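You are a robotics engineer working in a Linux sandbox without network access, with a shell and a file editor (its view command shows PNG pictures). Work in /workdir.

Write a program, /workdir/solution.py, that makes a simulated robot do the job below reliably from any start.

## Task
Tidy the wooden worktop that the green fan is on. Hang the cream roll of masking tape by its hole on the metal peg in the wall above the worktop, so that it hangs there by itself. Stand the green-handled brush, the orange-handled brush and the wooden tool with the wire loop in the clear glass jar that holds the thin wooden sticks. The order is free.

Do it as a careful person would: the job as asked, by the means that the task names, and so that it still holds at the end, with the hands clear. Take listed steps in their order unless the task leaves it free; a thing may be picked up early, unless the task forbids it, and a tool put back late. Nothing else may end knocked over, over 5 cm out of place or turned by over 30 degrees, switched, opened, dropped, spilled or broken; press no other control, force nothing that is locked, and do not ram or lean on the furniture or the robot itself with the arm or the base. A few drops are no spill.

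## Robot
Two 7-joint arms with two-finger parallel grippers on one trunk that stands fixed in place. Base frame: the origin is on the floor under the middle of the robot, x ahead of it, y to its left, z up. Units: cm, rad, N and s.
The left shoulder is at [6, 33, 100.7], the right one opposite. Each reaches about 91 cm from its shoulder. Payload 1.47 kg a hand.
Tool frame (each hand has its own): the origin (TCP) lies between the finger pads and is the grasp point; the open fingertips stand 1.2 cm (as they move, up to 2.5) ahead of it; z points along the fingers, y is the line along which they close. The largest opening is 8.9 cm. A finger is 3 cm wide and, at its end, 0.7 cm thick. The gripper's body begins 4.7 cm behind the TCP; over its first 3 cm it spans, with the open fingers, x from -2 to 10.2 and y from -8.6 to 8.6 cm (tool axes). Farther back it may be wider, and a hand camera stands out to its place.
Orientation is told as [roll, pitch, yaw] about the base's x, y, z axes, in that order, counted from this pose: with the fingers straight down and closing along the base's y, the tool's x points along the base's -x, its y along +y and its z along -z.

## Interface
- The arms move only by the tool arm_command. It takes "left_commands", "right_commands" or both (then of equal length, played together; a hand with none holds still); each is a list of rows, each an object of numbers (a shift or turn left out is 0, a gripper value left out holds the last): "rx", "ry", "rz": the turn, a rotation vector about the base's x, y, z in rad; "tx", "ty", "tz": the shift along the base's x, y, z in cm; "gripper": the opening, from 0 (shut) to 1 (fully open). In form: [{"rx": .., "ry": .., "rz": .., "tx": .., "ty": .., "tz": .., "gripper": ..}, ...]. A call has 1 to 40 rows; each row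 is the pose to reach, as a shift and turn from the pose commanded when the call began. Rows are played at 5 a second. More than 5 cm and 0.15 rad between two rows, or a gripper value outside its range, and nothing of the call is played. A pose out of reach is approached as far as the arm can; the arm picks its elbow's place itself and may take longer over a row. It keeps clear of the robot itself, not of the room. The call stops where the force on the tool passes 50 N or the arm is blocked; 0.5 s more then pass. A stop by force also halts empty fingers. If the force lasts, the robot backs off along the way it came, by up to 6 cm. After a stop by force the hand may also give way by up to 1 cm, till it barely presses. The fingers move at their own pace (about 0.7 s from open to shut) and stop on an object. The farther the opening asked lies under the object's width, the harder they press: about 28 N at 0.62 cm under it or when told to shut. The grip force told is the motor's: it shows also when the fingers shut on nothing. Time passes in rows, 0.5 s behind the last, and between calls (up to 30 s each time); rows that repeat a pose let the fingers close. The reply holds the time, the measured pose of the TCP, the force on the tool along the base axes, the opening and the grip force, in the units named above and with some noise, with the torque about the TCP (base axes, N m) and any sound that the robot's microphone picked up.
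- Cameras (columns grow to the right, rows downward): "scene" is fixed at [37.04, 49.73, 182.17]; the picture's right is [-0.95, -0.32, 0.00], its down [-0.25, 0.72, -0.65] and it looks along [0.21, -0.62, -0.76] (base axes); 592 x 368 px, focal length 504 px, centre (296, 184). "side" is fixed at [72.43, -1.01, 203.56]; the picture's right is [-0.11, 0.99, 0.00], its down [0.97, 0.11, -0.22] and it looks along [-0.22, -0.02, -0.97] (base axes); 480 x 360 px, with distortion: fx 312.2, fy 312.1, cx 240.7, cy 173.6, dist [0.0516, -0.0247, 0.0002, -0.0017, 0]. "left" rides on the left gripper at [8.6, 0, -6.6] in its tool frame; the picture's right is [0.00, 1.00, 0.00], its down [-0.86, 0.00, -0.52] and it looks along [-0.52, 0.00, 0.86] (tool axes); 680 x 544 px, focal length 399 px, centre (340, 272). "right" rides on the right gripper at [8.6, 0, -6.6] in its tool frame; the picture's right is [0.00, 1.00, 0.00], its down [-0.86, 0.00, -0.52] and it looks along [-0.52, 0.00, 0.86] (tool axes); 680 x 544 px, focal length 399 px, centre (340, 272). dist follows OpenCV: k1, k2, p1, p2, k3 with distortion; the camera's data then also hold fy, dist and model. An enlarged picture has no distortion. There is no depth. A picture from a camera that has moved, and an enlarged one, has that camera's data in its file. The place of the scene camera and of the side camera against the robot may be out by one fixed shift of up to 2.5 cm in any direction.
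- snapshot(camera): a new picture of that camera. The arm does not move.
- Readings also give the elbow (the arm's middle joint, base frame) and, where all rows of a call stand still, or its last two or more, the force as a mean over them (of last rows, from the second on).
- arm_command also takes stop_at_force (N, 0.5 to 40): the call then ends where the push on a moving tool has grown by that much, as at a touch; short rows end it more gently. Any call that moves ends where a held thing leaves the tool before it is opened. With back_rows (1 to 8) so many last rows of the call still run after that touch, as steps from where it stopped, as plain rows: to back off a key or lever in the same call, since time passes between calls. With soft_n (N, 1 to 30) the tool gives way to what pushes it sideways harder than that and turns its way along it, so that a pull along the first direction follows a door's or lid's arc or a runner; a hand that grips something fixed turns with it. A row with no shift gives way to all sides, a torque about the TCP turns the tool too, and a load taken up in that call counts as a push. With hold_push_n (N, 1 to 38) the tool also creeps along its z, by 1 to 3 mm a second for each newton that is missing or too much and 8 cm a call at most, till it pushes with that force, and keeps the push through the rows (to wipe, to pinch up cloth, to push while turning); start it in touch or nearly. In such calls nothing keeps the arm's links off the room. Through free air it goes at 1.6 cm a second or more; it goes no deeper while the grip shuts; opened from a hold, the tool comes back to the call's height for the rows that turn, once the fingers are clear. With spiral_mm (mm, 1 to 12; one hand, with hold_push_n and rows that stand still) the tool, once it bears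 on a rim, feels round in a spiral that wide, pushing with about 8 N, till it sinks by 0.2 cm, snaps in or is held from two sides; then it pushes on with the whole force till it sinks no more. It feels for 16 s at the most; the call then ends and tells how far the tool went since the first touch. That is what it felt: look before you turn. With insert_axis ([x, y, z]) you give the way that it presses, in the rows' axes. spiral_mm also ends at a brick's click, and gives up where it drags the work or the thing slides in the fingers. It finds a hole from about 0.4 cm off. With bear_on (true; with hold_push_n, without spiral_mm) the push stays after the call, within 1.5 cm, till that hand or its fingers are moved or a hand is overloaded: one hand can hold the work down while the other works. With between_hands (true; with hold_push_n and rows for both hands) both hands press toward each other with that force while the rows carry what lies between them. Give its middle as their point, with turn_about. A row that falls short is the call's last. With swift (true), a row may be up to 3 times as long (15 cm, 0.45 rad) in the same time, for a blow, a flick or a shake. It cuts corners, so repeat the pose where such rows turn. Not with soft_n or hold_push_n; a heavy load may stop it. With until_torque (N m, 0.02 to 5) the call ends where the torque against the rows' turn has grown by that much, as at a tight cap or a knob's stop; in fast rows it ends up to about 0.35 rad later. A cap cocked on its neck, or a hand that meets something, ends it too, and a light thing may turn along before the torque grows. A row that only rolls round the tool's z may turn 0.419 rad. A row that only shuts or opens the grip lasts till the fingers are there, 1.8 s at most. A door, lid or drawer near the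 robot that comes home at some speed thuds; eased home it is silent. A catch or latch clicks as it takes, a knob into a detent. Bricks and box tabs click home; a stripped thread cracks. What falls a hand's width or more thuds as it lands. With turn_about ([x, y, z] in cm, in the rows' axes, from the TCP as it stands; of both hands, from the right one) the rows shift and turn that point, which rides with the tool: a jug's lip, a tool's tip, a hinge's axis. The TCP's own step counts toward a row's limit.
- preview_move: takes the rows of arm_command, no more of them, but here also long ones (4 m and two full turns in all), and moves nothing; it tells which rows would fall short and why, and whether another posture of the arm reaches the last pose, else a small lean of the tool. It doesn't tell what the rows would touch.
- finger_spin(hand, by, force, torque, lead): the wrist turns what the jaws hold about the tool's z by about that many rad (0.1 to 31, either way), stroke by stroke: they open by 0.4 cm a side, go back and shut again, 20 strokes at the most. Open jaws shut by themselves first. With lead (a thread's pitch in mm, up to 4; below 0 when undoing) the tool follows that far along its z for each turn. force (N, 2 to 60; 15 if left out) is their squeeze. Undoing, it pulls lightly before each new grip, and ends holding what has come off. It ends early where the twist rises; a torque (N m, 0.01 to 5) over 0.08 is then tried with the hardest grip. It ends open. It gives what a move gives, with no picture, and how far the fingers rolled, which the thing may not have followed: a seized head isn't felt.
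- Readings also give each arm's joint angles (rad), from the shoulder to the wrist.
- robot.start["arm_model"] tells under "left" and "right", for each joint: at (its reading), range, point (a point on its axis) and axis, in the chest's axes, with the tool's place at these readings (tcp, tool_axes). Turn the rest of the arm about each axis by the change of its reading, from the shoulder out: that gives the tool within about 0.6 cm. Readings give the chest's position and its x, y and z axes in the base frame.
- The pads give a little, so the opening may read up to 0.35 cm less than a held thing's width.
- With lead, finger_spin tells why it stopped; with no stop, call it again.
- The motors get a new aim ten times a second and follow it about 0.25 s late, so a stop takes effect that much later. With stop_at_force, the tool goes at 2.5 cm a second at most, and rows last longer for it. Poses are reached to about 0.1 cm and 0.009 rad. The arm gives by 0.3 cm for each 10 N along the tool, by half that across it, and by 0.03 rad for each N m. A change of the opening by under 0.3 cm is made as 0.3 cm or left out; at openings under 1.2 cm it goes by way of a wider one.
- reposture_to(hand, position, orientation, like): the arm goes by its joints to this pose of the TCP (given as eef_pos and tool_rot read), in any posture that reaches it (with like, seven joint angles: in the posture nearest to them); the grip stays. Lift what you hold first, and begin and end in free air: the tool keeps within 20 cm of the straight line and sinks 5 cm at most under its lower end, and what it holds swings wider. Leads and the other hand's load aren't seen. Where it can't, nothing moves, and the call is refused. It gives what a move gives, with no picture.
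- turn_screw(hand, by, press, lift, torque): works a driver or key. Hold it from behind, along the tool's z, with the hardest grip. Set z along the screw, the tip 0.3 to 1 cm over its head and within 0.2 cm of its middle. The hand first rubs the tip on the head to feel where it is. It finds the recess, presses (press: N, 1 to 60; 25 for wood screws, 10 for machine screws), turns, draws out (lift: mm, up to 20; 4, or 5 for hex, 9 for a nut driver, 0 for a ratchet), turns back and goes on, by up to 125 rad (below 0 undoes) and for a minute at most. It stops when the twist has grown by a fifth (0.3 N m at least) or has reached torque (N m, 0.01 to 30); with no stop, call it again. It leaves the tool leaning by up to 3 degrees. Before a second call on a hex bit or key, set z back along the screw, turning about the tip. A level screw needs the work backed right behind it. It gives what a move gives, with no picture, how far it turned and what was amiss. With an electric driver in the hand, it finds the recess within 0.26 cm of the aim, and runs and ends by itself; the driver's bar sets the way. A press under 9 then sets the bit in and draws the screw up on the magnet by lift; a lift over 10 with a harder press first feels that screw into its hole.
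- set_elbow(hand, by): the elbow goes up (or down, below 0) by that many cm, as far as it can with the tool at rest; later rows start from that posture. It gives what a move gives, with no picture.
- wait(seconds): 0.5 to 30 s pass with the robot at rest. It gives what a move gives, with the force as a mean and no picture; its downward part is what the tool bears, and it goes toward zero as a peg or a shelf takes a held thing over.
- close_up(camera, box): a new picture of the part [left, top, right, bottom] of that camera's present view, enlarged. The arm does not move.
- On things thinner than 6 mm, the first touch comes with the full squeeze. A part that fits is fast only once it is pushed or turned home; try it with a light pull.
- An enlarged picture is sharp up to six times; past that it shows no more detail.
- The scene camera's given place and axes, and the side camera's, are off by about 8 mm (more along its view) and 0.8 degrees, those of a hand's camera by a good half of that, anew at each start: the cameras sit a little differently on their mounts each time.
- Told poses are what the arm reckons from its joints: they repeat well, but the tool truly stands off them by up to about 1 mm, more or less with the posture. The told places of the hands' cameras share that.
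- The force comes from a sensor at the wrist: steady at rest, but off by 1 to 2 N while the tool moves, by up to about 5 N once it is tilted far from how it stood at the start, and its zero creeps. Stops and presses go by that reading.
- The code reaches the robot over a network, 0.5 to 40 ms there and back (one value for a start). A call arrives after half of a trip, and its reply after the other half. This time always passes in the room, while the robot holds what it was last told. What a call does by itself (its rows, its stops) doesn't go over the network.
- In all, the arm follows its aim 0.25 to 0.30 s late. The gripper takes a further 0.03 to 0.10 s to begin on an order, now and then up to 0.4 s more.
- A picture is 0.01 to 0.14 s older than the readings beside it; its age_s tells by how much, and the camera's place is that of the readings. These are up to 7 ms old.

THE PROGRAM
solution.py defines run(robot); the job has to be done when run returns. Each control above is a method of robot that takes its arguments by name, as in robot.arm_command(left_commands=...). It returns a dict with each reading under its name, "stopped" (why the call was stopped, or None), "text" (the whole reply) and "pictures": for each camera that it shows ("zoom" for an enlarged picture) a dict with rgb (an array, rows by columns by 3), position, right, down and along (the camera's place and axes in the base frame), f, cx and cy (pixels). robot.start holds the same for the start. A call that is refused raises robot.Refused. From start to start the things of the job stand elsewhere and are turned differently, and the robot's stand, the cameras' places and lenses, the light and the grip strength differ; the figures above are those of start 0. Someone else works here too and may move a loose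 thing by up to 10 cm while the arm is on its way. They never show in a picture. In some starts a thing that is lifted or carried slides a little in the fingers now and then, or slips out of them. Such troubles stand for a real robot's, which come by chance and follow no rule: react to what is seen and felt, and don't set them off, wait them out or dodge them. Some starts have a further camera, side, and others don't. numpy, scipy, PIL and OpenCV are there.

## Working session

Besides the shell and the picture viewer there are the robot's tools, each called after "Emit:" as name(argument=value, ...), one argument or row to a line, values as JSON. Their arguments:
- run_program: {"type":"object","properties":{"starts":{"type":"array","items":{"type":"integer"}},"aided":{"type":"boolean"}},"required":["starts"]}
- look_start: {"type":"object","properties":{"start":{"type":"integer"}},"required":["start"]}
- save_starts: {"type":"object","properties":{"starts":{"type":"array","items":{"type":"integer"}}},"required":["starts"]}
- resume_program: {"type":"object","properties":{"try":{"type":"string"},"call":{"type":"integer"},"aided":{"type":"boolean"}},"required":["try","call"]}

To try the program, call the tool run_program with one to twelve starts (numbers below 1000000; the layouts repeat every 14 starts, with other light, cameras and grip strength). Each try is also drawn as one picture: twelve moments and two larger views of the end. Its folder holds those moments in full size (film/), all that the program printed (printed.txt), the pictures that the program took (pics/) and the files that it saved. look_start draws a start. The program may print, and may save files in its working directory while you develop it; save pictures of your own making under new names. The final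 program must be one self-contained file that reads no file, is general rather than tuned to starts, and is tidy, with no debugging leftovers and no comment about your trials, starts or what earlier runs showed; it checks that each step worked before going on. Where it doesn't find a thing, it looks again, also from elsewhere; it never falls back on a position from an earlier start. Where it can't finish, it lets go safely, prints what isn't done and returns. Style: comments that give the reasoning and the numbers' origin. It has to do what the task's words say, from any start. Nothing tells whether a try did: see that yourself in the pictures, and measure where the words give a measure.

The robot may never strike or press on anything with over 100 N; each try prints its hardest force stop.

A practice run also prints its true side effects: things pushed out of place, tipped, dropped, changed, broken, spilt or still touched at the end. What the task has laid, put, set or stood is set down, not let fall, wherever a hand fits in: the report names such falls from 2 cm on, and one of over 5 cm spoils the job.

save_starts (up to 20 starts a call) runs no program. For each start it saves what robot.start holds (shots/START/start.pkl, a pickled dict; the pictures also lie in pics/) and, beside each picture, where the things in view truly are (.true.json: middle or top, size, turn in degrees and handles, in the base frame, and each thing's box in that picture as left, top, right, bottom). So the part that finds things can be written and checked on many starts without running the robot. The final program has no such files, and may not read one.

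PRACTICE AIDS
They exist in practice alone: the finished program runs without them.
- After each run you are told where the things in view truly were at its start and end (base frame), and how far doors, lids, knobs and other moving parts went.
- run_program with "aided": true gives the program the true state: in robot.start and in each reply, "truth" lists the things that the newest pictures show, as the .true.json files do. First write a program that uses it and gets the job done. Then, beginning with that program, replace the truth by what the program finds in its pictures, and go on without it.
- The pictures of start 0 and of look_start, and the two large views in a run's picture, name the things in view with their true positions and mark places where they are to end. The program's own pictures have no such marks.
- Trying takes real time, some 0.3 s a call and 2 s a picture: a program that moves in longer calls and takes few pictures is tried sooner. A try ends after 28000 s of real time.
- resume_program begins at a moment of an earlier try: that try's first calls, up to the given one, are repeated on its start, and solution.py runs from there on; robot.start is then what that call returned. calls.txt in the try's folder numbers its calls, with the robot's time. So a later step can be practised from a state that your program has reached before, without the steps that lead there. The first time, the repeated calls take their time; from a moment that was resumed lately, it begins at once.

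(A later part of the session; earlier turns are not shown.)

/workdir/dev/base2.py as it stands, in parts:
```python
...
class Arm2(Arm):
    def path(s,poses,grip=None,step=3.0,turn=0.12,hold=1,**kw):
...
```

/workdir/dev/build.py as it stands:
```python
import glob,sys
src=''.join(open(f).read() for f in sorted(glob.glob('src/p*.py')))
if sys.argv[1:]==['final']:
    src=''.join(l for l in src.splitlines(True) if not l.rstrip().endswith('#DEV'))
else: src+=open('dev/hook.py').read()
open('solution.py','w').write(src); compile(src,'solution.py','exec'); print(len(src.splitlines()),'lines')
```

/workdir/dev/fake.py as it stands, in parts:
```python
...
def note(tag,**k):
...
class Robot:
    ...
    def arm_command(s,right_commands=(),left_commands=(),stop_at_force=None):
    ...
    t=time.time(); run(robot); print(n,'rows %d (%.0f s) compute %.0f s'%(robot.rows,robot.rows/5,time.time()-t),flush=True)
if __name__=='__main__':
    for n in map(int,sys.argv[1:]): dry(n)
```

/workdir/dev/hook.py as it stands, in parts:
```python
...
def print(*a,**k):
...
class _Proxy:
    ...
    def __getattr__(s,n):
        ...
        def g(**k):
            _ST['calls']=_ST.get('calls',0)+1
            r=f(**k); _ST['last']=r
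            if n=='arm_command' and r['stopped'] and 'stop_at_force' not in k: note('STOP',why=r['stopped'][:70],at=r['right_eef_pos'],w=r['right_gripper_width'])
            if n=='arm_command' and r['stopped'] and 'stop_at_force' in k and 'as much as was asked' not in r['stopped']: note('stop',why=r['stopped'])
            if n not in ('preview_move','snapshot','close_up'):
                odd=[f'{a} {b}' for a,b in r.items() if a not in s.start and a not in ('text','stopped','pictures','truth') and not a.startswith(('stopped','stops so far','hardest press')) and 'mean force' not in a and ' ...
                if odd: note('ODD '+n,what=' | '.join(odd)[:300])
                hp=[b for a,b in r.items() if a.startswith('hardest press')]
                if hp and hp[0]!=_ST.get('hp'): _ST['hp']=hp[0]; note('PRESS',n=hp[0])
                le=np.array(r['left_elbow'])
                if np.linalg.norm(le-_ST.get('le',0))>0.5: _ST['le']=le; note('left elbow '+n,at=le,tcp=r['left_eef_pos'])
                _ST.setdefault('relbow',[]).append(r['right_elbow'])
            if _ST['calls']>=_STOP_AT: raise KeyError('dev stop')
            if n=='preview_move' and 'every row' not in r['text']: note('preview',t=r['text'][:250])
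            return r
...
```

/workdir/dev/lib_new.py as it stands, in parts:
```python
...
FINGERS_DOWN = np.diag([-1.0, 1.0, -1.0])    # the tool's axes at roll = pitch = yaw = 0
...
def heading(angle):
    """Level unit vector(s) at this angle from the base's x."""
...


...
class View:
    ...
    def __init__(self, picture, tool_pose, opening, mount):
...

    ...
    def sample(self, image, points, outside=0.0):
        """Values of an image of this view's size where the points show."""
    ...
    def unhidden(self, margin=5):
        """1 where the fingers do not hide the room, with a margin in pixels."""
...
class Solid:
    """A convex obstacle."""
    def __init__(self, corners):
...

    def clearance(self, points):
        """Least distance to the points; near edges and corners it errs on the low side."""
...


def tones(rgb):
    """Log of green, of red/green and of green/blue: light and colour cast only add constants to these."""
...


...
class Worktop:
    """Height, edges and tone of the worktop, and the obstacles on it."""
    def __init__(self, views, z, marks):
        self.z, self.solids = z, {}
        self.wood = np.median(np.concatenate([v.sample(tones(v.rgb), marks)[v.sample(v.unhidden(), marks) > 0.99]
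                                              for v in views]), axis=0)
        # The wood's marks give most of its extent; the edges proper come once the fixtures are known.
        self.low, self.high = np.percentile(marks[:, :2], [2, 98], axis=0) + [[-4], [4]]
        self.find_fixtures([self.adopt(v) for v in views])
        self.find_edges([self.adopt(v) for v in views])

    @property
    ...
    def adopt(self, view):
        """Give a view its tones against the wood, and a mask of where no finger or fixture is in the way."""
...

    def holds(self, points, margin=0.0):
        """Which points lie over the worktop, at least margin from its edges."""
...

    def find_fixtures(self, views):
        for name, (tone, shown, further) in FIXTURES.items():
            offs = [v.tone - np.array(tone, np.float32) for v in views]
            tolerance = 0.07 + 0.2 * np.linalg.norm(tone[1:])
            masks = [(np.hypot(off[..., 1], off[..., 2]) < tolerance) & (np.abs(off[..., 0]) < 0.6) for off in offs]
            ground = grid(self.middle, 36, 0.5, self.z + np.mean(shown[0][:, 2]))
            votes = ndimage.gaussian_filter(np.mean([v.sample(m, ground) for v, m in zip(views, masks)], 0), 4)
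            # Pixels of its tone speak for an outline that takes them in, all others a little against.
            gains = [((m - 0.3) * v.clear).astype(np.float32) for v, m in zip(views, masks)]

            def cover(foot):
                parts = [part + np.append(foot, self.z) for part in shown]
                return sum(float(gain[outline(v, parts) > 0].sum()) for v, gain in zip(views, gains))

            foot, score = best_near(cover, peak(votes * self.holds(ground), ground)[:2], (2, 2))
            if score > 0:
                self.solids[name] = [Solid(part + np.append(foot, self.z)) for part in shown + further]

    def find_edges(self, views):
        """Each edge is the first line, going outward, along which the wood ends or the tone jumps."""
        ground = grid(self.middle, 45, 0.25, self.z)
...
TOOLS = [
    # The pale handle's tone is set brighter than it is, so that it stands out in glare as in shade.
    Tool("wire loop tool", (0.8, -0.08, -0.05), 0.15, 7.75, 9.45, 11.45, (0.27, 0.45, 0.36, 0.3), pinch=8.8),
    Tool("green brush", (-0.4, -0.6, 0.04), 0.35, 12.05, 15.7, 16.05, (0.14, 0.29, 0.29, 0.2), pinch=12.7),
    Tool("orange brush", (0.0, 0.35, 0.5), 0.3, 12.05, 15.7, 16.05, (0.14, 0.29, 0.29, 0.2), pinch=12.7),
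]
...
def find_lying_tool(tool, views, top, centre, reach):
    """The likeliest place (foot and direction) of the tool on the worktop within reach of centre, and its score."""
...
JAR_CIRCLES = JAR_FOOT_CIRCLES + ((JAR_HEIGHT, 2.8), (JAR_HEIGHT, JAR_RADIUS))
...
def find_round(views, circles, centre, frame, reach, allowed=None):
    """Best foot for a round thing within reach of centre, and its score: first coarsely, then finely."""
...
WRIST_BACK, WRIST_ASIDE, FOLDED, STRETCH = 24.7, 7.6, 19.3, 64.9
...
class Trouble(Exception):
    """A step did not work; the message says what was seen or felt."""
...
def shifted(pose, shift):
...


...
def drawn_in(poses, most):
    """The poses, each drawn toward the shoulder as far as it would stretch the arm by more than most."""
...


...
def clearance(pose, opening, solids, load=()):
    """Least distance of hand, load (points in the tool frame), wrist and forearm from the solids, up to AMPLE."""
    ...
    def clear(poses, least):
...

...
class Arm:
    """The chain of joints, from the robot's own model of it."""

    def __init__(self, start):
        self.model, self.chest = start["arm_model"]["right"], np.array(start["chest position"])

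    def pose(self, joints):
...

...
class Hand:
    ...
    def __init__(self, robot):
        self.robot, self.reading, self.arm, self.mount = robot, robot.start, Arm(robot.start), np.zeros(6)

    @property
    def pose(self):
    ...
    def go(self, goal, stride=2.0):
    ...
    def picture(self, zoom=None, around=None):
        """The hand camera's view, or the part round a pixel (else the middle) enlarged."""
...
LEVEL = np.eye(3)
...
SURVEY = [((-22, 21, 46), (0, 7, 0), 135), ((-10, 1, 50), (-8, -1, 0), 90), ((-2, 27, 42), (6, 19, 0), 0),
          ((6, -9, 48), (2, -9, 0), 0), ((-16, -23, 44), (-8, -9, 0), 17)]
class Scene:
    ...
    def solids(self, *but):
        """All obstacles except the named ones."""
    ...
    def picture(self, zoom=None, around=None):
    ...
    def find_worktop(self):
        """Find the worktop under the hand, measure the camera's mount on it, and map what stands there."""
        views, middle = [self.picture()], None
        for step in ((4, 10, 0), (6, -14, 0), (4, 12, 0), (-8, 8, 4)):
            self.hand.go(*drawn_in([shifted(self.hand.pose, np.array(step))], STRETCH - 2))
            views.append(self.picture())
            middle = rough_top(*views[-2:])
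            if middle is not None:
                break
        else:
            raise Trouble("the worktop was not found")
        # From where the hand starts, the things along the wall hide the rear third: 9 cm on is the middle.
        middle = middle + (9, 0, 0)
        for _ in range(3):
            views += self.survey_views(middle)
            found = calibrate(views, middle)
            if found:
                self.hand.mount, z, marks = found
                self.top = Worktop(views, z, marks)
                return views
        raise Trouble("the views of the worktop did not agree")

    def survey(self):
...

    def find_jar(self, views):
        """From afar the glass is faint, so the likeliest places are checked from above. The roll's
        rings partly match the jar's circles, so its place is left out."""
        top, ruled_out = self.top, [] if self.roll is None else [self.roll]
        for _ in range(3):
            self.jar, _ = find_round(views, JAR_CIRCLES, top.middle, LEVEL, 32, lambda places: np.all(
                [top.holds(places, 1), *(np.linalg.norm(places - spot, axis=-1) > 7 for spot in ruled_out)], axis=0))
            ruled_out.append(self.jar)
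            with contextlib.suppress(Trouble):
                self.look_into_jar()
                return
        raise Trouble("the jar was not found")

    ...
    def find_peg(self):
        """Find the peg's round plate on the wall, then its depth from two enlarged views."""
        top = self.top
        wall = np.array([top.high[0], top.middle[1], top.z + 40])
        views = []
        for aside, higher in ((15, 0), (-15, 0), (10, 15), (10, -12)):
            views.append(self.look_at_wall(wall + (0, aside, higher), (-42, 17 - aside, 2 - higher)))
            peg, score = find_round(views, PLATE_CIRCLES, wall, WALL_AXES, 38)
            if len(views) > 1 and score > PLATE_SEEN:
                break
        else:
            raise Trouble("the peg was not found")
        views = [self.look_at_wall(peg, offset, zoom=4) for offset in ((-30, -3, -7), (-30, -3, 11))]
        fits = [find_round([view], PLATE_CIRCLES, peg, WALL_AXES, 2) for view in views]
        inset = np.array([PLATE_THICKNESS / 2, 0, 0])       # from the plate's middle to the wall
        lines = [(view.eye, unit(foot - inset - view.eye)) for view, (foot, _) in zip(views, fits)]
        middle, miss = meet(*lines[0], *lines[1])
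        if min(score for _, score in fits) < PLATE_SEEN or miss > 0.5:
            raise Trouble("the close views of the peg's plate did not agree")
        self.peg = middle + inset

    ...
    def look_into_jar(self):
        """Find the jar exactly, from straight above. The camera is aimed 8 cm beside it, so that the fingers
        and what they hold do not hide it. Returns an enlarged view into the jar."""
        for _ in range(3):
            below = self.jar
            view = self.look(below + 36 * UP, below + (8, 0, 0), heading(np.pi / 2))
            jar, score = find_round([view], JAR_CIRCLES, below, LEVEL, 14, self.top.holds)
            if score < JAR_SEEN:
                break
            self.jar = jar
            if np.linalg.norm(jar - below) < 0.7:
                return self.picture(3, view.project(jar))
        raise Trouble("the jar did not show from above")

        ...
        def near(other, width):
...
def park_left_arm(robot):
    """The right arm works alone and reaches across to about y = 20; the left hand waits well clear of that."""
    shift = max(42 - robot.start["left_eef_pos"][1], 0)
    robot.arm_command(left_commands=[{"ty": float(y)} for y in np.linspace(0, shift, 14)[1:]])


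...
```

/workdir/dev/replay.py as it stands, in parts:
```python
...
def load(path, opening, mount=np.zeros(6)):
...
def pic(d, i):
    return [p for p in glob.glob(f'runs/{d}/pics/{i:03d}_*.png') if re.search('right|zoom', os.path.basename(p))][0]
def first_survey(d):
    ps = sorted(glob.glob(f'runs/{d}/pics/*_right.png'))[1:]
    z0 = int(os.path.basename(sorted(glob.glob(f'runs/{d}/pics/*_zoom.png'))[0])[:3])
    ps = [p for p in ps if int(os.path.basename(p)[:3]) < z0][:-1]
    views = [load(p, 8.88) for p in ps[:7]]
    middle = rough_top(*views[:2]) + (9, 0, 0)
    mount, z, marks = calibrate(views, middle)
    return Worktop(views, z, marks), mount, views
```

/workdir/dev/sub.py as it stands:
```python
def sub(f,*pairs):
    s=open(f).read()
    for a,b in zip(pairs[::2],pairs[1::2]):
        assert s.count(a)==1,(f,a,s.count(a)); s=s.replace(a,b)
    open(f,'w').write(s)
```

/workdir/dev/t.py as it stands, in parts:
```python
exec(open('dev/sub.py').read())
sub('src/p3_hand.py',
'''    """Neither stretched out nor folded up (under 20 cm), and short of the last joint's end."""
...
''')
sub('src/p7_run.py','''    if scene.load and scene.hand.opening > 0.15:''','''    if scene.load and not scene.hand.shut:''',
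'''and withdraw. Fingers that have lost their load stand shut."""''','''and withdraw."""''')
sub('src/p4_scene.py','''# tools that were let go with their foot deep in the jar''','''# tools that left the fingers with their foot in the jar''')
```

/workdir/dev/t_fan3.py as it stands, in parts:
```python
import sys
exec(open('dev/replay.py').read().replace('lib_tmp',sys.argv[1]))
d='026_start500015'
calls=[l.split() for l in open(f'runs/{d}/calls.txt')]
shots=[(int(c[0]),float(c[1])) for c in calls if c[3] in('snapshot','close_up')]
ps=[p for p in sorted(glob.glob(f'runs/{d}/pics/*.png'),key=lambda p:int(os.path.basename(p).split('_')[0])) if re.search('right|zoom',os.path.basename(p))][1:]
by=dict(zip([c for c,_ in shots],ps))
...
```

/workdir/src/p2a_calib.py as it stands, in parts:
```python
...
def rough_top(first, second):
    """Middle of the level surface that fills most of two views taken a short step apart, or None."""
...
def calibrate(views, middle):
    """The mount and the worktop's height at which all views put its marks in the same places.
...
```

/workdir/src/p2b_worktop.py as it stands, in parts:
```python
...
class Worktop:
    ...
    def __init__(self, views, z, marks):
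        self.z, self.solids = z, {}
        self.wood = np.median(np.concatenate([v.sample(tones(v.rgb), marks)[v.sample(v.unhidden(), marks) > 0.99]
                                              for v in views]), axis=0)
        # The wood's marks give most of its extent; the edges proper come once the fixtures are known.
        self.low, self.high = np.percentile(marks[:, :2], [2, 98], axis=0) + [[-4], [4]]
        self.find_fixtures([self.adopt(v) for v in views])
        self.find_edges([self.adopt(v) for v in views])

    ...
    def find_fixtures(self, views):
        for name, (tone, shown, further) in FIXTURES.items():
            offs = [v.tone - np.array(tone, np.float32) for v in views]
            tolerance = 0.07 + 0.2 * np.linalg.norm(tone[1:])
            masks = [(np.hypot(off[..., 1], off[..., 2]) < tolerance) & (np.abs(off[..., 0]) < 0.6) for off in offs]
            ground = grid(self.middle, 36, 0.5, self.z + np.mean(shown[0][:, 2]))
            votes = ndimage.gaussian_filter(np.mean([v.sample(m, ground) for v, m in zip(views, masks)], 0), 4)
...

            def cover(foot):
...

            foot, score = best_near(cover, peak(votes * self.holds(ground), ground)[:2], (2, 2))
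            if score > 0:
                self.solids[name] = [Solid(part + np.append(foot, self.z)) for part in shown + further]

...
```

```bash
cd /workdir && cp dev/final_v3.py solution.py && grep -av "ODD\|straighten\|preview" runs/030_start500015/log.txt | cut -c1-170 | head -60
```

```text
    0 c1 v-1 left elbow arm_command: at=[3.13,53.08,122.39] tcp=[32.76,41.32,122.96]
    0 c3 v0 PRESS: n=35 N
    6 c6 v1 PRESS: n=38 N
   21 c15 v3 PRESS: n=55 N
   23 c15 v3 PRINT Setback with the roll of tape: stopped (left hand): the arm was blocked (forearm on something outside); the commanded pose is now the measured one: 
   49 c35 v10 fixtures: z=86.90 fan=[68.03,-15.11] drawers=[71.27,-48.15]
   49 c35 v10 survey: roll=[53.86,-32.05,86.9] rs=0.77 wire=(array([ 57.72165517, -40.61870855,  87.3493361 ]), np.float64(0.6983028788603959)) gree=(array([ 42.4826817, 
   68 c39 v11 jar top: jar=[53.91,-30.05,86.9] s=0.55
   70 c42 v12 jar top: jar=[54.21,-31.65,86.9] s=0.58
   72 c45 v13 jar top: jar=[54.41,-32.0,86.9] s=0.58
   73 c49 v15 jar top: jar=[54.66,-32.2,86.9] s=0.58
   73 c50 v16 sides: best=[[80.0,0.07],[90.0,0.07],[100.0,0.08],[70.0,0.08]]
   81 c56 v18 tool look: tool=wire loop tool s=0.77 centre=[57.61,-46.14,87.35] yaw=-91.04
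   97 c61 v18 PRINT Setback with the wire loop tool: the arm fell short of its pose: 
  113 c69 v20    truth moved jar: to=[48.8,-50.7,92.3] by=[-1.2,0.2,0.0] yaw=-89.00 tilt=None
  134 c84 v24 fixtures: z=86.90 fan=[68.03,-15.11] drawers=[70.82,-46.8] timer=[36.86,-53.04]
  134 c84 v24 survey: roll=[53.81,-32.0,86.9] rs=0.86 wire=(array([ 57.75773942, -40.49025449,  87.3493361 ]), np.float64(0.753281659861751)) gree=(array([ 42.40425675, -
  148 c87 v25 jar top: jar=[55.01,-30.05,86.9] s=0.24
  152 c90 v26 jar top: jar=[53.36,-6.5,86.9] s=0.16
  158 c94 v27 jar top: jar=[75.71,-25.0,86.9] s=0.19
  158 c94 v27 PRINT Setback with the green brush: the jar was not found: 
  186 c115 v33 fixtures: z=86.90 fan=[68.03,-15.11] drawers=[70.99,-46.85] timer=[36.86,-53.04]
  186 c115 v33 survey: roll=[53.81,-32.05,86.9] rs=0.76 wire=(array([ 57.75218286, -40.50094415,  87.3493361 ]), np.float64(0.7440360177596473)) gree=(array([ 42.44459781
  201 c118 v34 jar top: jar=[75.51,-24.5,86.9] s=0.20
  205 c121 v35 jar top: jar=[75.26,4.0,86.9] s=0.20
  209 c124 v36 jar top: jar=[48.36,-0.45,86.9] s=0.17
  209 c124 v36 PRINT Setback with the orange brush: the jar was not found: 
  242 c147 v42 fixtures: z=86.90 fan=[68.03,-15.11] drawers=[70.99,-46.85] timer=[36.86,-53.04]
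  242 c147 v42 survey: roll=[53.86,-32.0,86.9] rs=0.87 wire=(array([ 57.77841371, -40.50018398,  87.3493361 ]), np.float64(0.7655197367165624)) gree=(array([ 42.45586628,
  255 c150 v43 jar top: jar=[54.96,-30.1,86.9] s=0.25
  259 c153 v44 jar top: jar=[51.11,-1.5,86.9] s=0.16
  263 c156 v45 jar top: jar=[75.71,-25.0,86.9] s=0.20
  263 c156 v45 PRINT Setback with the roll of tape: the jar was not found: 
  292 c177 v51 fixtures: z=86.90 fan=[68.03,-15.11] drawers=[70.99,-46.85] timer=[36.86,-53.04]
  292 c177 v51 survey: roll=[53.86,-32.0,86.9] rs=0.83 wire=(array([ 57.73726342, -40.50869066,  87.3493361 ]), np.float64(0.7425327047473521)) gree=(array([ 42.41767408,
  306 c180 v52 jar top: jar=[48.46,-1.3,86.9] s=0.16
  309 c183 v53 jar top: jar=[69.21,6.9,86.9] s=0.23
  313 c186 v54 jar top: jar=[75.01,-24.9,86.9] s=0.21
  313 c186 v54 PRINT Setback with the wire loop tool: the jar was not found: 
  343 c208 v60 fixtures: z=86.90 fan=[68.03,-15.11] drawers=[70.99,-46.85] timer=[36.86,-53.04]
  343 c208 v60 survey: roll=[53.81,-32.05,86.9] rs=0.78 wire=(array([ 57.75818876, -40.50842124,  87.3493361 ]), np.float64(0.7322903151100357)) gree=(array([ 42.4554968 
  356 c211 v61 jar top: jar=[75.61,-24.8,86.9] s=0.20
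  361 c214 v62 jar top: jar=[48.01,-0.4,86.9] s=0.18
  367 c218 v63 jar top: jar=[52.06,-30.55,86.9] s=0.39
  369 c221 v64 jar top: jar=[53.66,-31.55,86.9] s=0.51
  371 c224 v65 jar top: jar=[54.06,-31.8,86.9] s=0.51
  372 c228 v67 jar top: jar=[54.86,-31.45,86.9] s=0.51
  374 c231 v68 jar top: jar=[55.01,-31.45,86.9] s=0.50
  374 c232 v69 sides: best=[[-160.0,0.1],[-170.0,0.11],[-150.0,0.11],[-180.0,0.12]]
  384 c239 v71 tool look: tool=green brush s=0.83 centre=[42.36,-24.99,87.19] yaw=-90.34
  395 c243 v71 grasp: tool=green brush s=8.50 jar=False ang=[-102.05,-0.0,0.0] op=2.18 room=3.21 j=[-0.07,-0.28,0.27,2.46,0.09,0.96,1.71]
  395 c244 v72 glimpse: s=0.86 aside=-0.26 along=-0.61
  399 c246 v72 touch: dz=0.07
  402 c248 v72 grip: w=0.65
  404 c250 v72 EXCEPTION: tb=ar(scene, tool)
    ~~~~~~~~~~~~^^^^^^^^^^^^^
  File "solution.py", line 1491, in carry_to_jar
    lay_tool(scene, tool, grasp)
    ~~~~~~~~^^^^^^^^^^^^^^^^^^^^
  File "solution.py", line 1364, in lay_tool
```

```bash
cd /workdir && cat > dev/t_fan4.py <<'EOF'
import sys
exec(open('dev/replay.py').read().replace('lib_tmp',sys.argv[1]))
d='026_start500015'
calls=[l.split() for l in open(f'runs/{d}/calls.txt')]
shots=[(int(c[0]),float(c[1])) for c in calls if c[3] in('snapshot','close_up')]
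ps=[p for p in sorted(glob.glob(f'runs/{d}/pics/*.png'),key=lambda p:int(os.path.basename(p).split('_')[0])) if re.search('right|zoom',os.path.basename(p))][1:]
by=dict(zip([c for c,_ in shots],ps))
views=[load(by[c],8.88) for c in (16,18,22,25,28,31,35)]
middle=rough_top(*views[:2])+(9,0,0)
mount,z,marks=calibrate(views,middle); top=Worktop(views,z,marks)
_bn=best_near; LOG=[]
def best_near(*a):
    r=_bn(*a); LOG.append((np.round(a[1],0).tolist(),r[0].round(1).tolist(),round(r[1]))); return r
for cs,op in [((59,62,65,68,71),8.88),((147,150,153,156,159),2.21),((175,178,181,184,188),2.21),((204,207,210,213,217),2.21),((231,234,237,240,243),2.21)]:
    LOG.clear(); top.find_fixtures([top.adopt(load(by[c],op,mount)) for c in cs]); print(cs[-1],LOG[0])
fan=top.solids['fan']
print([(c,load(by[c],2.2).tool_pose[0].round().tolist(),round(float(clearance(load(by[c],2.2).tool_pose,2.21,fan)),1)) for c in sorted(by) if c<250 and clearance(load(by[c],2.2).tool_pose,2.21,fan)<4])
EOF
python dev/t_fan4.py lib_tmp
```

```text
71 ([65.0, -16.0], [68.0, -15.2], -45)
159 ([67.0, -13.0], [67.9, -15.3], -2)
188 ([67.0, -13.0], [67.9, -15.2], -9)
217 ([70.0, -12.0], [67.9, -15.2], -30)
243 ([68.0, -13.0], [67.9, -15.3], -20)
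[(192, [69.0, -16.0, 113.0], 0.9), (195, [69.0, -8.0, 113.0], 3.3), (247, [69.0, -16.0, 113.0], 0.8)]
```

```bash
cd /workdir && cat >> dev/t_fan4.py <<'EOF'
print('replay middle',top.middle.round(2))
for n,c in ((2,62),(3,150),(4,178)):
    v=load(by[c],2.2); print('real middle', (v.told_eye-SURVEY[1][0]-4*heading(2.4*np.array(n-0.0))).round(2))
for c in (62,): print('tool scores in replay',[round(find_lying_tool(t,[top.adopt(load(by[k],8.88,mount)) for k in (16,18,22,25,28,31,35)],top,top.middle,34)[1],2) for t in TOOLS])
w=np.concatenate([v.sample(tones(v.rgb),marks)[v.sample(v.unhidden(),marks)>0.99] for v in views])
print('share of mark samples that are grey',np.mean(w[:,1]+w[:,2]<0.12).round(2))
EOF
python dev/t_fan4.py lib_tmp | tail -6
```

```text
replay middle [55.67 -7.16 86.77]
real middle [64.76  1.23 86.81]
real middle [64.71  1.29 86.86]
real middle [64.62  1.39 86.78]
tool scores in replay [0.0, np.float64(0.7), np.float64(0.52)]
share of mark samples that are grey 0.43
```

```bash
cd /workdir && python - <<'EOF'
import sys; sys.path.insert(0,'dev')
from sub import sub
sub('src/p2b_worktop.py','''        self.find_fixtures([self.adopt(v) for v in views])
        self.find_edges([self.adopt(v) for v in views])
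''','''        self.find_fixtures([self.adopt(v) for v in views])
        self.find_edges(views)
''','''    def find_fixtures(self, views):
''','''    def find_fixtures(self, views):
        """Fit each fixture's outline to the pixels of its tone, and mask the fixtures in the views."""
''','''((m - 0.3) * v.clear).astype''','''((m - 0.3) * v.unhidden()).astype''',
'''                self.solids[name] = [Solid(part + np.append(foot, self.z)) for part in shown + further]
''','''                self.solids[name] = [Solid(part + np.append(foot, self.z)) for part in shown + further]
        for view in views:
            self.adopt(view)
''')
sub('src/p3_hand.py','''    def __init__(self, start):
        self.model, self.chest = start["arm_model"]["right"], np.array(start["chest position"])
''','''    def __init__(self, start, side):
        self.model, self.chest = start["arm_model"][side], np.array(start["chest position"])
''','''        self.robot, self.reading, self.arm, self.mount = robot, robot.start, Arm(robot.start), np.zeros(6)
''','''        self.robot, self.reading, self.arm, self.mount = robot, robot.start, Arm(robot.start, "right"), np.zeros(6)
        self.first_pose = self.pose
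''')
sub('src/p4_scene.py','''        views, middle = [self.picture()], None
        for step in ((4, 10, 0), (6, -14, 0), (4, 12, 0), (-8, 8, 4)):
            self.hand.go(*drawn_in([shifted(self.hand.pose, np.array(step))], STRETCH - 2))
            views.append(self.picture())
            middle = rough_top(*views[-2:])
            if middle is not None:
                break
''','''        views = []
        for step in ((0, 0, 0), (4, 10, 0), (10, -4, 0), (14, 8, 0), (6, 16, 4)):
            self.hand.go(*drawn_in([shifted(self.hand.first_pose, np.array(step))], STRETCH - 2))
            views.append(self.picture())
            if len(views) > 1 and (middle := rough_top(*views[-2:])) is not None:
                break
''','''            if found:
                self.hand.mount, z, marks = found
                self.top = Worktop(views, z, marks)
                return views
        raise Trouble("the views of the worktop did not agree")
''','''            if found is None:
                continue
            mount, z, marks = found
            top = Worktop(views, z, marks)
            # Views that are over 8 cm off its middle miss a part of it, and with that obstacles for the arm.
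            if np.linalg.norm(top.middle - middle) < 8 and "fan" in top.solids:
                self.hand.mount, self.top = mount, top
                return views
            middle = top.middle
        raise Trouble("the views did not show the whole worktop with the fan on it")
''','''        """From afar the glass is faint, so the likeliest places are checked from above. The roll's
        rings partly match the jar's circles, so its place is left out."""
        top, ruled_out = self.top, [] if self.roll is None else [self.roll]
        for _ in range(3):
            self.jar, _ = find_round(views, JAR_CIRCLES, top.middle, LEVEL, 32, lambda places: np.all(
                [top.holds(places, 1), *(np.linalg.norm(places - spot, axis=-1) > 7 for spot in ruled_out)], axis=0))
''','''        """From afar the glass is faint, so the likeliest places are checked from above."""
        ruled_out = []
        for _ in range(3):
            allowed = functools.partial(self.may_be_jar, ruled_out=ruled_out)
            self.jar, _ = find_round(views, JAR_CIRCLES, self.top.middle, LEVEL, 32, allowed)
''','''    def find_jar(self, views):
''','''    def may_be_jar(self, places, ruled_out=()):
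        """Where the jar can stand. The roll's rings match its circles, but the two are 8 cm apart at least."""
        spots = [*ruled_out] if self.roll is None else [*ruled_out, self.roll]
        return np.all([self.top.holds(places), *(np.linalg.norm(places - s, axis=-1) > 7 for s in spots)], axis=0)

    def find_jar(self, views):
''','''LEVEL, 14, self.top.holds)
            note("jar top"''','''LEVEL, 14, self.may_be_jar)
            note("jar top"''')
sub('src/p7_run.py','''    """The right arm works alone and reaches across to about y = 20; the left hand waits well clear of that."""
    shift = max(42 - robot.start["left_eef_pos"][1], 0)
    robot.arm_command(left_commands=[{"ty": float(y)} for y in np.linspace(0, shift, 14)[1:]])
''','''    """The right arm works alone, so the left one folds up over its own shoulder, fingers down. It goes by
    its joints: choosing for itself, it would swing its elbow out, where the side wall can be very near."""
    joints = np.array([0.0, -0.5, 0.0, 1.1, 0.0, 2.5, robot.start["left_joint angles"][6]])
    position, tool = Arm(robot.start, "left").pose(joints)
    orientation = Rotation.from_matrix(tool @ FINGERS_DOWN).as_euler("xyz")
    # If that is refused it stays where it is; the right arm's moves are previewed against it anyway.
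    with contextlib.suppress(robot.Refused):
        robot.reposture_to(hand="left", position=position.tolist(), orientation=orientation.tolist(),
                           like=joints.tolist())
''')
EOF
python dev/build.py final && cp solution.py dev/lib_new.py && awk 'length>120' solution.py; cat dev/fake.py | head -60; python dev/t_park.py "[0,-0.5,0,1.1,0,2.5]" | tail -11
```

```text
1592 lines
# kinematic dry run of the planning, with perception stubbed by the true layout
import sys,glob,pickle,json,time,traceback
for f in sorted(glob.glob('src/p*.py')): exec(compile(open(f).read(),f,'exec'))
VERB=set(os.environ.get('V','').split(',')) if (os:=__import__('os')) else 0
def note(tag,**k):
    if tag in VERB: print('    ',tag,{a:(np.round(b,2).tolist() if not isinstance(b,(str,bool,type(None))) else b) for a,b in k.items() if a!='j'})
def truth(n):
    T={}
    for f in glob.glob(f'shots/{n}/pics/*.true.json'):
        j=json.load(open(f))
        for o in (j if isinstance(j,list) else j.get('things',j.get('truth'))): T.setdefault(o['name'],o)
    return T
class Robot:
    class Refused(Exception): pass
    def __init__(s,n):
        s.start=pickle.load(open(f'shots/{n}/start.pkl','rb')); s.rows=0; s.w=8.88
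        s.p=np.array(s.start['right_eef_pos']); s.R=Rotation.from_euler('xyz',s.start['right_tool_rot']).as_matrix()@FINGERS_DOWN
    def reply(s,st=None): return dict(s.start,stopped=st,right_eef_pos=s.p.tolist(),right_tool_rot=Rotation.from_matrix(s.R@FINGERS_DOWN.T).as_euler('xyz').tolist(),right_gripper_width=s.w)
    def arm_command(s,right_commands=(),left_commands=(),stop_at_force=None):
        last=np.zeros(3),np.eye(3)
        for r in right_commands:
            cur=np.array([r.get(k,0) for k in('tx','ty','tz')]),turn([r.get(k,0) for k in('rx','ry','rz')]); s.rows+=1
            if np.linalg.norm(cur[0]-last[0])>5 or np.linalg.norm(turn_between(last[1],cur[1]))>0.15: raise s.Refused('row too long %.1f %.2f'%(np.linalg.norm(cur[0]-last[0]),np.linalg.norm(turn_between(last[1],cur[1]))))
            last=cur
            if 'gripper' in r: s.w=max(r['gripper']*8.9,0.62)
        s.p=s.p+last[0]; s.R=last[1]@s.R
        return s.reply()
    def preview_move(s,**k): return {}
def dry(n,move=None):
    T=truth(n); robot=Robot(n); roll=np.append(T['masking tape roll']['centre'][:2],87.0); jar=roll-(4,19,0)
    W=Worktop.__new__(Worktop); W.z=87.0; W.low=jar[:2]+(-22.8,-8); W.high=jar[:2]+(34.7,51.8); W.last_score=0
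    W.solids={k:[Solid(p+jar+(*at,0)) for p in FIXTURES[k][1]+FIXTURES[k][2]] for k,at in (('fan',(18.2,36)),('drawers',(21.6,4.45)),('timer',(-12.8,-2.1)))}
    lying={}
    for t,k in zip(TOOLS,('wire loop tool','worn green brush','worn orange brush')):
        d=heading(np.radians(T[k]['yaw']+(0 if t is TOOLS[0] else 180))); lying[t]=(np.append(T[k]['centre'][:2],87+max(t.radii))-d*t.length/2,d)
    if move: jar=jar+move.get('jar',0); roll=roll+move.get('roll',0)
    G=globals()
    def survey(self):
        self.survey_views(W.middle); self.top=W; self.jar=jar
        if self.surveys==1: self.roll=roll; self.lying=dict(lying)
        Scene.cur=self
    def find_peg(self):
        top=self.top; wall=np.array([top.high[0],top.middle[1],127.0]); peg=np.append(W.low+(22.8+35.1,8+46),127.05)
        for aside,higher in ((15,0),(-15,0),(10,15),(10,-12)): self.look_at_wall(wall+(0,aside,higher),(-42,17-aside,2-higher))
        for o in ((-30,-3,-7),(-30,-3,11)): self.look_at_wall(peg,o)
        self.peg=peg
    Scene.survey=survey; Scene.find_peg=find_peg; Scene.picture=lambda s,*a,**k:type('V',(),{'project':lambda s,p:p})()
    Hand.straighten=lambda *a:None
    def feel(s,goal,force,stride=0.15):
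        who=traceback.extract_stack()[-2].name
        if who=='take_tool' and stride==0.08: s.go(shifted(goal,0.5*UP)); return True
        s.go(goal); return who=='set_down' or (who=='hang_roll' and force==2.5) or who=='lower_into_jar'
    Hand.feel=feel
    def rih(scene):
        frame=np.diag([1.0,-1,-1]); held=np.array([0,-ROLL_MIDWALL*.9,1.9])-frame[:,2]*ROLL_WIDTH/2,frame; scene.load=roll_points(held); return held
    def rh(scene):
        for o in ((-32,-4,2),(-30,0,10)): scene.look_at_wall(scene.peg-3.9*UP,o)
        return True
    G.update(roll_in_place=lambda s:True,roll_in_hand=rih,roll_hangs=rh,tool_in_place=lambda *a:True,find_lying_tool=lambda t,*a,c=itertools.count():(Scene.cur.lying[t],next(c)%2),held_tool=lambda t,v,g:g,find_round=lambda v,c,centre,*a:(centre,1.0),standing_score=lambda *a:1.0,
             entry_sides=lambda s,v:s.look_into_jar() and sorted(np.radians(np.arange(-180,180,10)),key=lambda a:abs(wrap(a-np.radians(move.get('side',70) if move else 70)))))
j0 [ 1.8 -0.7 -0.9  1.4 -0.7  2.1 -2.5] elbow y0 49 max 52.5(start 52.5) minx -8 wrist y 33..45 hand y 25..49 x max 49 zmin 122
end [[  6.   33.  100.7]
 [  6.   33.  100.7]
 [ -8.   33.  126.4]
 [ -3.4  33.  128.9]
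 [  9.5  33.  161.6]
 [  9.5  33.  161.6]
 [ 17.5  33.  152.2]
 [ 18.1  33.  137.2]] [[-0.85 -0.53  0.04]
 [-0.53  0.85  0.  ]
 [-0.04 -0.02 -1.  ]]
```

```bash
cd /workdir && cat > dev/t_fix5.py <<'EOF'
import multiprocessing as mp
exec(open('dev/replay.py').read().replace('lib_tmp','lib_new'))
cv2.setNumThreads(1)
def one(d):
    top,mount,_=first_survey(d)
    first={k:v[0].corners.mean(0)[:2] for k,v in top.solids.items()}
    ps=sorted(glob.glob(f'runs/{d}/pics/*_right.png'),key=lambda p:int(os.path.basename(p).split('_')[0]))
    zs=np.array([json.load(open(p[:-4]+'.json'))['position'][2] for p in ps])-top.z
    out=d[4:]+' fan %s'%first['fan'].round(1)
    for i in range(9,len(ps)-4):
        if np.abs(zs[i:i+5]-(46,50,42,48,44)).max()<1:
            top.find_fixtures([top.adopt(load(p,1.8,mount)) for p in ps[i:i+5]])
            out+=' | '+' '.join('%.2f'%np.linalg.norm(top.solids[k][0].corners.mean(0)[:2]-first[k]) for k in first)
    return out
if __name__=='__main__':
    ds=[os.path.basename(d) for d in sorted(glob.glob('runs/02[6]_start*')) if '500015' not in d]
    with mp.Pool(2) as p:
        for r in p.imap(one,ds): print(r,flush=True)
EOF
python dev/t_fix5.py; sed -i 's/    def preview_move(s,\*\*k): return {}/    def preview_move(s,**k): return {}\n    def reposture_to(s,**k): return s.reply()/' dev/fake.py; python dev/fake.py 0 1 2 3 4 5 6 7 8 9 10 11 12 13 2>&1 | cut -c1-150 | tail -16
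```

```text
start500010 fan [73.  -9.8] | 0.08 0.11 0.21
start500011 fan [68.  -4.9] | 0.04 0.37 0.19
start500012 fan [ 67.9 -10. ] | 0.05 0.25 0.23 | 0.10 0.21 0.51
start500013 fan [68.  -5.2] | 0.01 0.41 0.22 | 0.04 0.44 0.67
start500014 fan [68.1 -9.9] | 0.02 0.26 0.18 | 0.10 0.23 0.17
start500016 fan [63.1 -5.1] | 0.04 0.35 0.18 | 0.02 0.50 0.12
start500017 fan [ 63.  -10.1] | 0.06 0.27 0.23 | 0.07 0.13 0.32 | 0.04 0.43 0.22 | 0.05 0.15 0.21
start500018 fan [68. -5.] | 0.07 0.25 0.16
start500019 fan [68.2 -4.9] | 0.04 0.19 0.24
start500020 fan [72.9 -4.9] | 0.01 0.38 0.23 | 0.03 0.31 0.32
start500021 fan [67.8 -5.1] | 0.05 0.18 0.19
src/p3_hand.py:231: UserWarning: Gimbal lock detected. Setting third angle to zero since it is not possible to uniquely determine all angles.
  self.reading = self.robot.arm_command(right_commands=[{"gripper": opening / FULL_OPENING}] * 4)
0 rows 1582 (316 s) compute 10 s
1 rows 1773 (355 s) compute 14 s
2 rows 1625 (325 s) compute 11 s
3 rows 1768 (354 s) compute 13 s
4 rows 1805 (361 s) compute 12 s
5 rows 1622 (324 s) compute 15 s
6 rows 1618 (324 s) compute 14 s
7 rows 1821 (364 s) compute 12 s
8 rows 1833 (367 s) compute 10 s
9 rows 1830 (366 s) compute 13 s
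10 rows 1396 (279 s) compute 7 s
11 rows 1624 (325 s) compute 9 s
12 rows 1454 (291 s) compute 8 s
13 rows 1395 (279 s) compute 8 s
```

```bash
cd /workdir && python - <<'EOF'
import sys; sys.path.insert(0,'dev')
from sub import sub
sub('src/p2b_worktop.py','''        self.z, self.solids = z, {}
''','''        self.z, self.feet, self.solids = z, {}, {}
''','''            if score > 0:
''','''            # Fits scatter by half a centimetre. The first had the most views, so it stays unless the thing has moved.
            if score > 0 and np.linalg.norm(foot - self.feet.get(name, np.inf)) > 1:
                self.feet[name] = foot
''')
EOF
python dev/build.py final && awk 'length>120' solution.py; python dev/build.py; python - <<'EOF'
import pickle,numpy as np
for n in list(range(1006,1022))+[1027,19]:
    s=pickle.load(open(f'/workdir/shots/{n}/start.pkl','rb')); print(n,n%14,np.round(s['left_eef_pos']),np.round(s['left_elbow']))
EOF
```

```text
1594 lines
1688 lines
1006 12 [ 43.  33. 123.] [  8.  22. 128.]
1007 13 [ 31.   8. 134.] [ 14.  25. 128.]
1008 0 [ 43.  33. 123.] [  9.  21. 128.]
1009 1 [ 33.  33. 123.] [ -0.  47. 126.]
1010 2 [ 43.  33. 123.] [  8.  22. 128.]
1011 3 [ 31.   9. 134.] [ 12.  27. 129.]
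1012 4 [ 33.  33. 123.] [  4.  51. 124.]
1013 5 [ 33.  33. 123.] [ -1.  45. 127.]
1014 6 [ 31.   8. 134.] [ 14.  26. 128.]
1015 7 [ 43.  33. 123.] [ 14.  50. 124.]
1016 8 [ 43.  33. 123.] [  9.  21. 128.]
1017 9 [ 43.  33. 123.] [  9.  22. 128.]
1018 10 [ 31.   8. 134.] [ 14.  26. 128.]
1019 11 [ 31.   8. 134.] [ 14.  24. 128.]
1020 12 [ 33.  33. 123.] [  4.  51. 124.]
1021 13 [ 43.  33. 123.] [ 14.  49. 124.]
1027 5 [ 43.  33. 123.] [ 14.  49. 124.]
19 5 [ 33.  33. 123.] [  9.  54. 122.]
```

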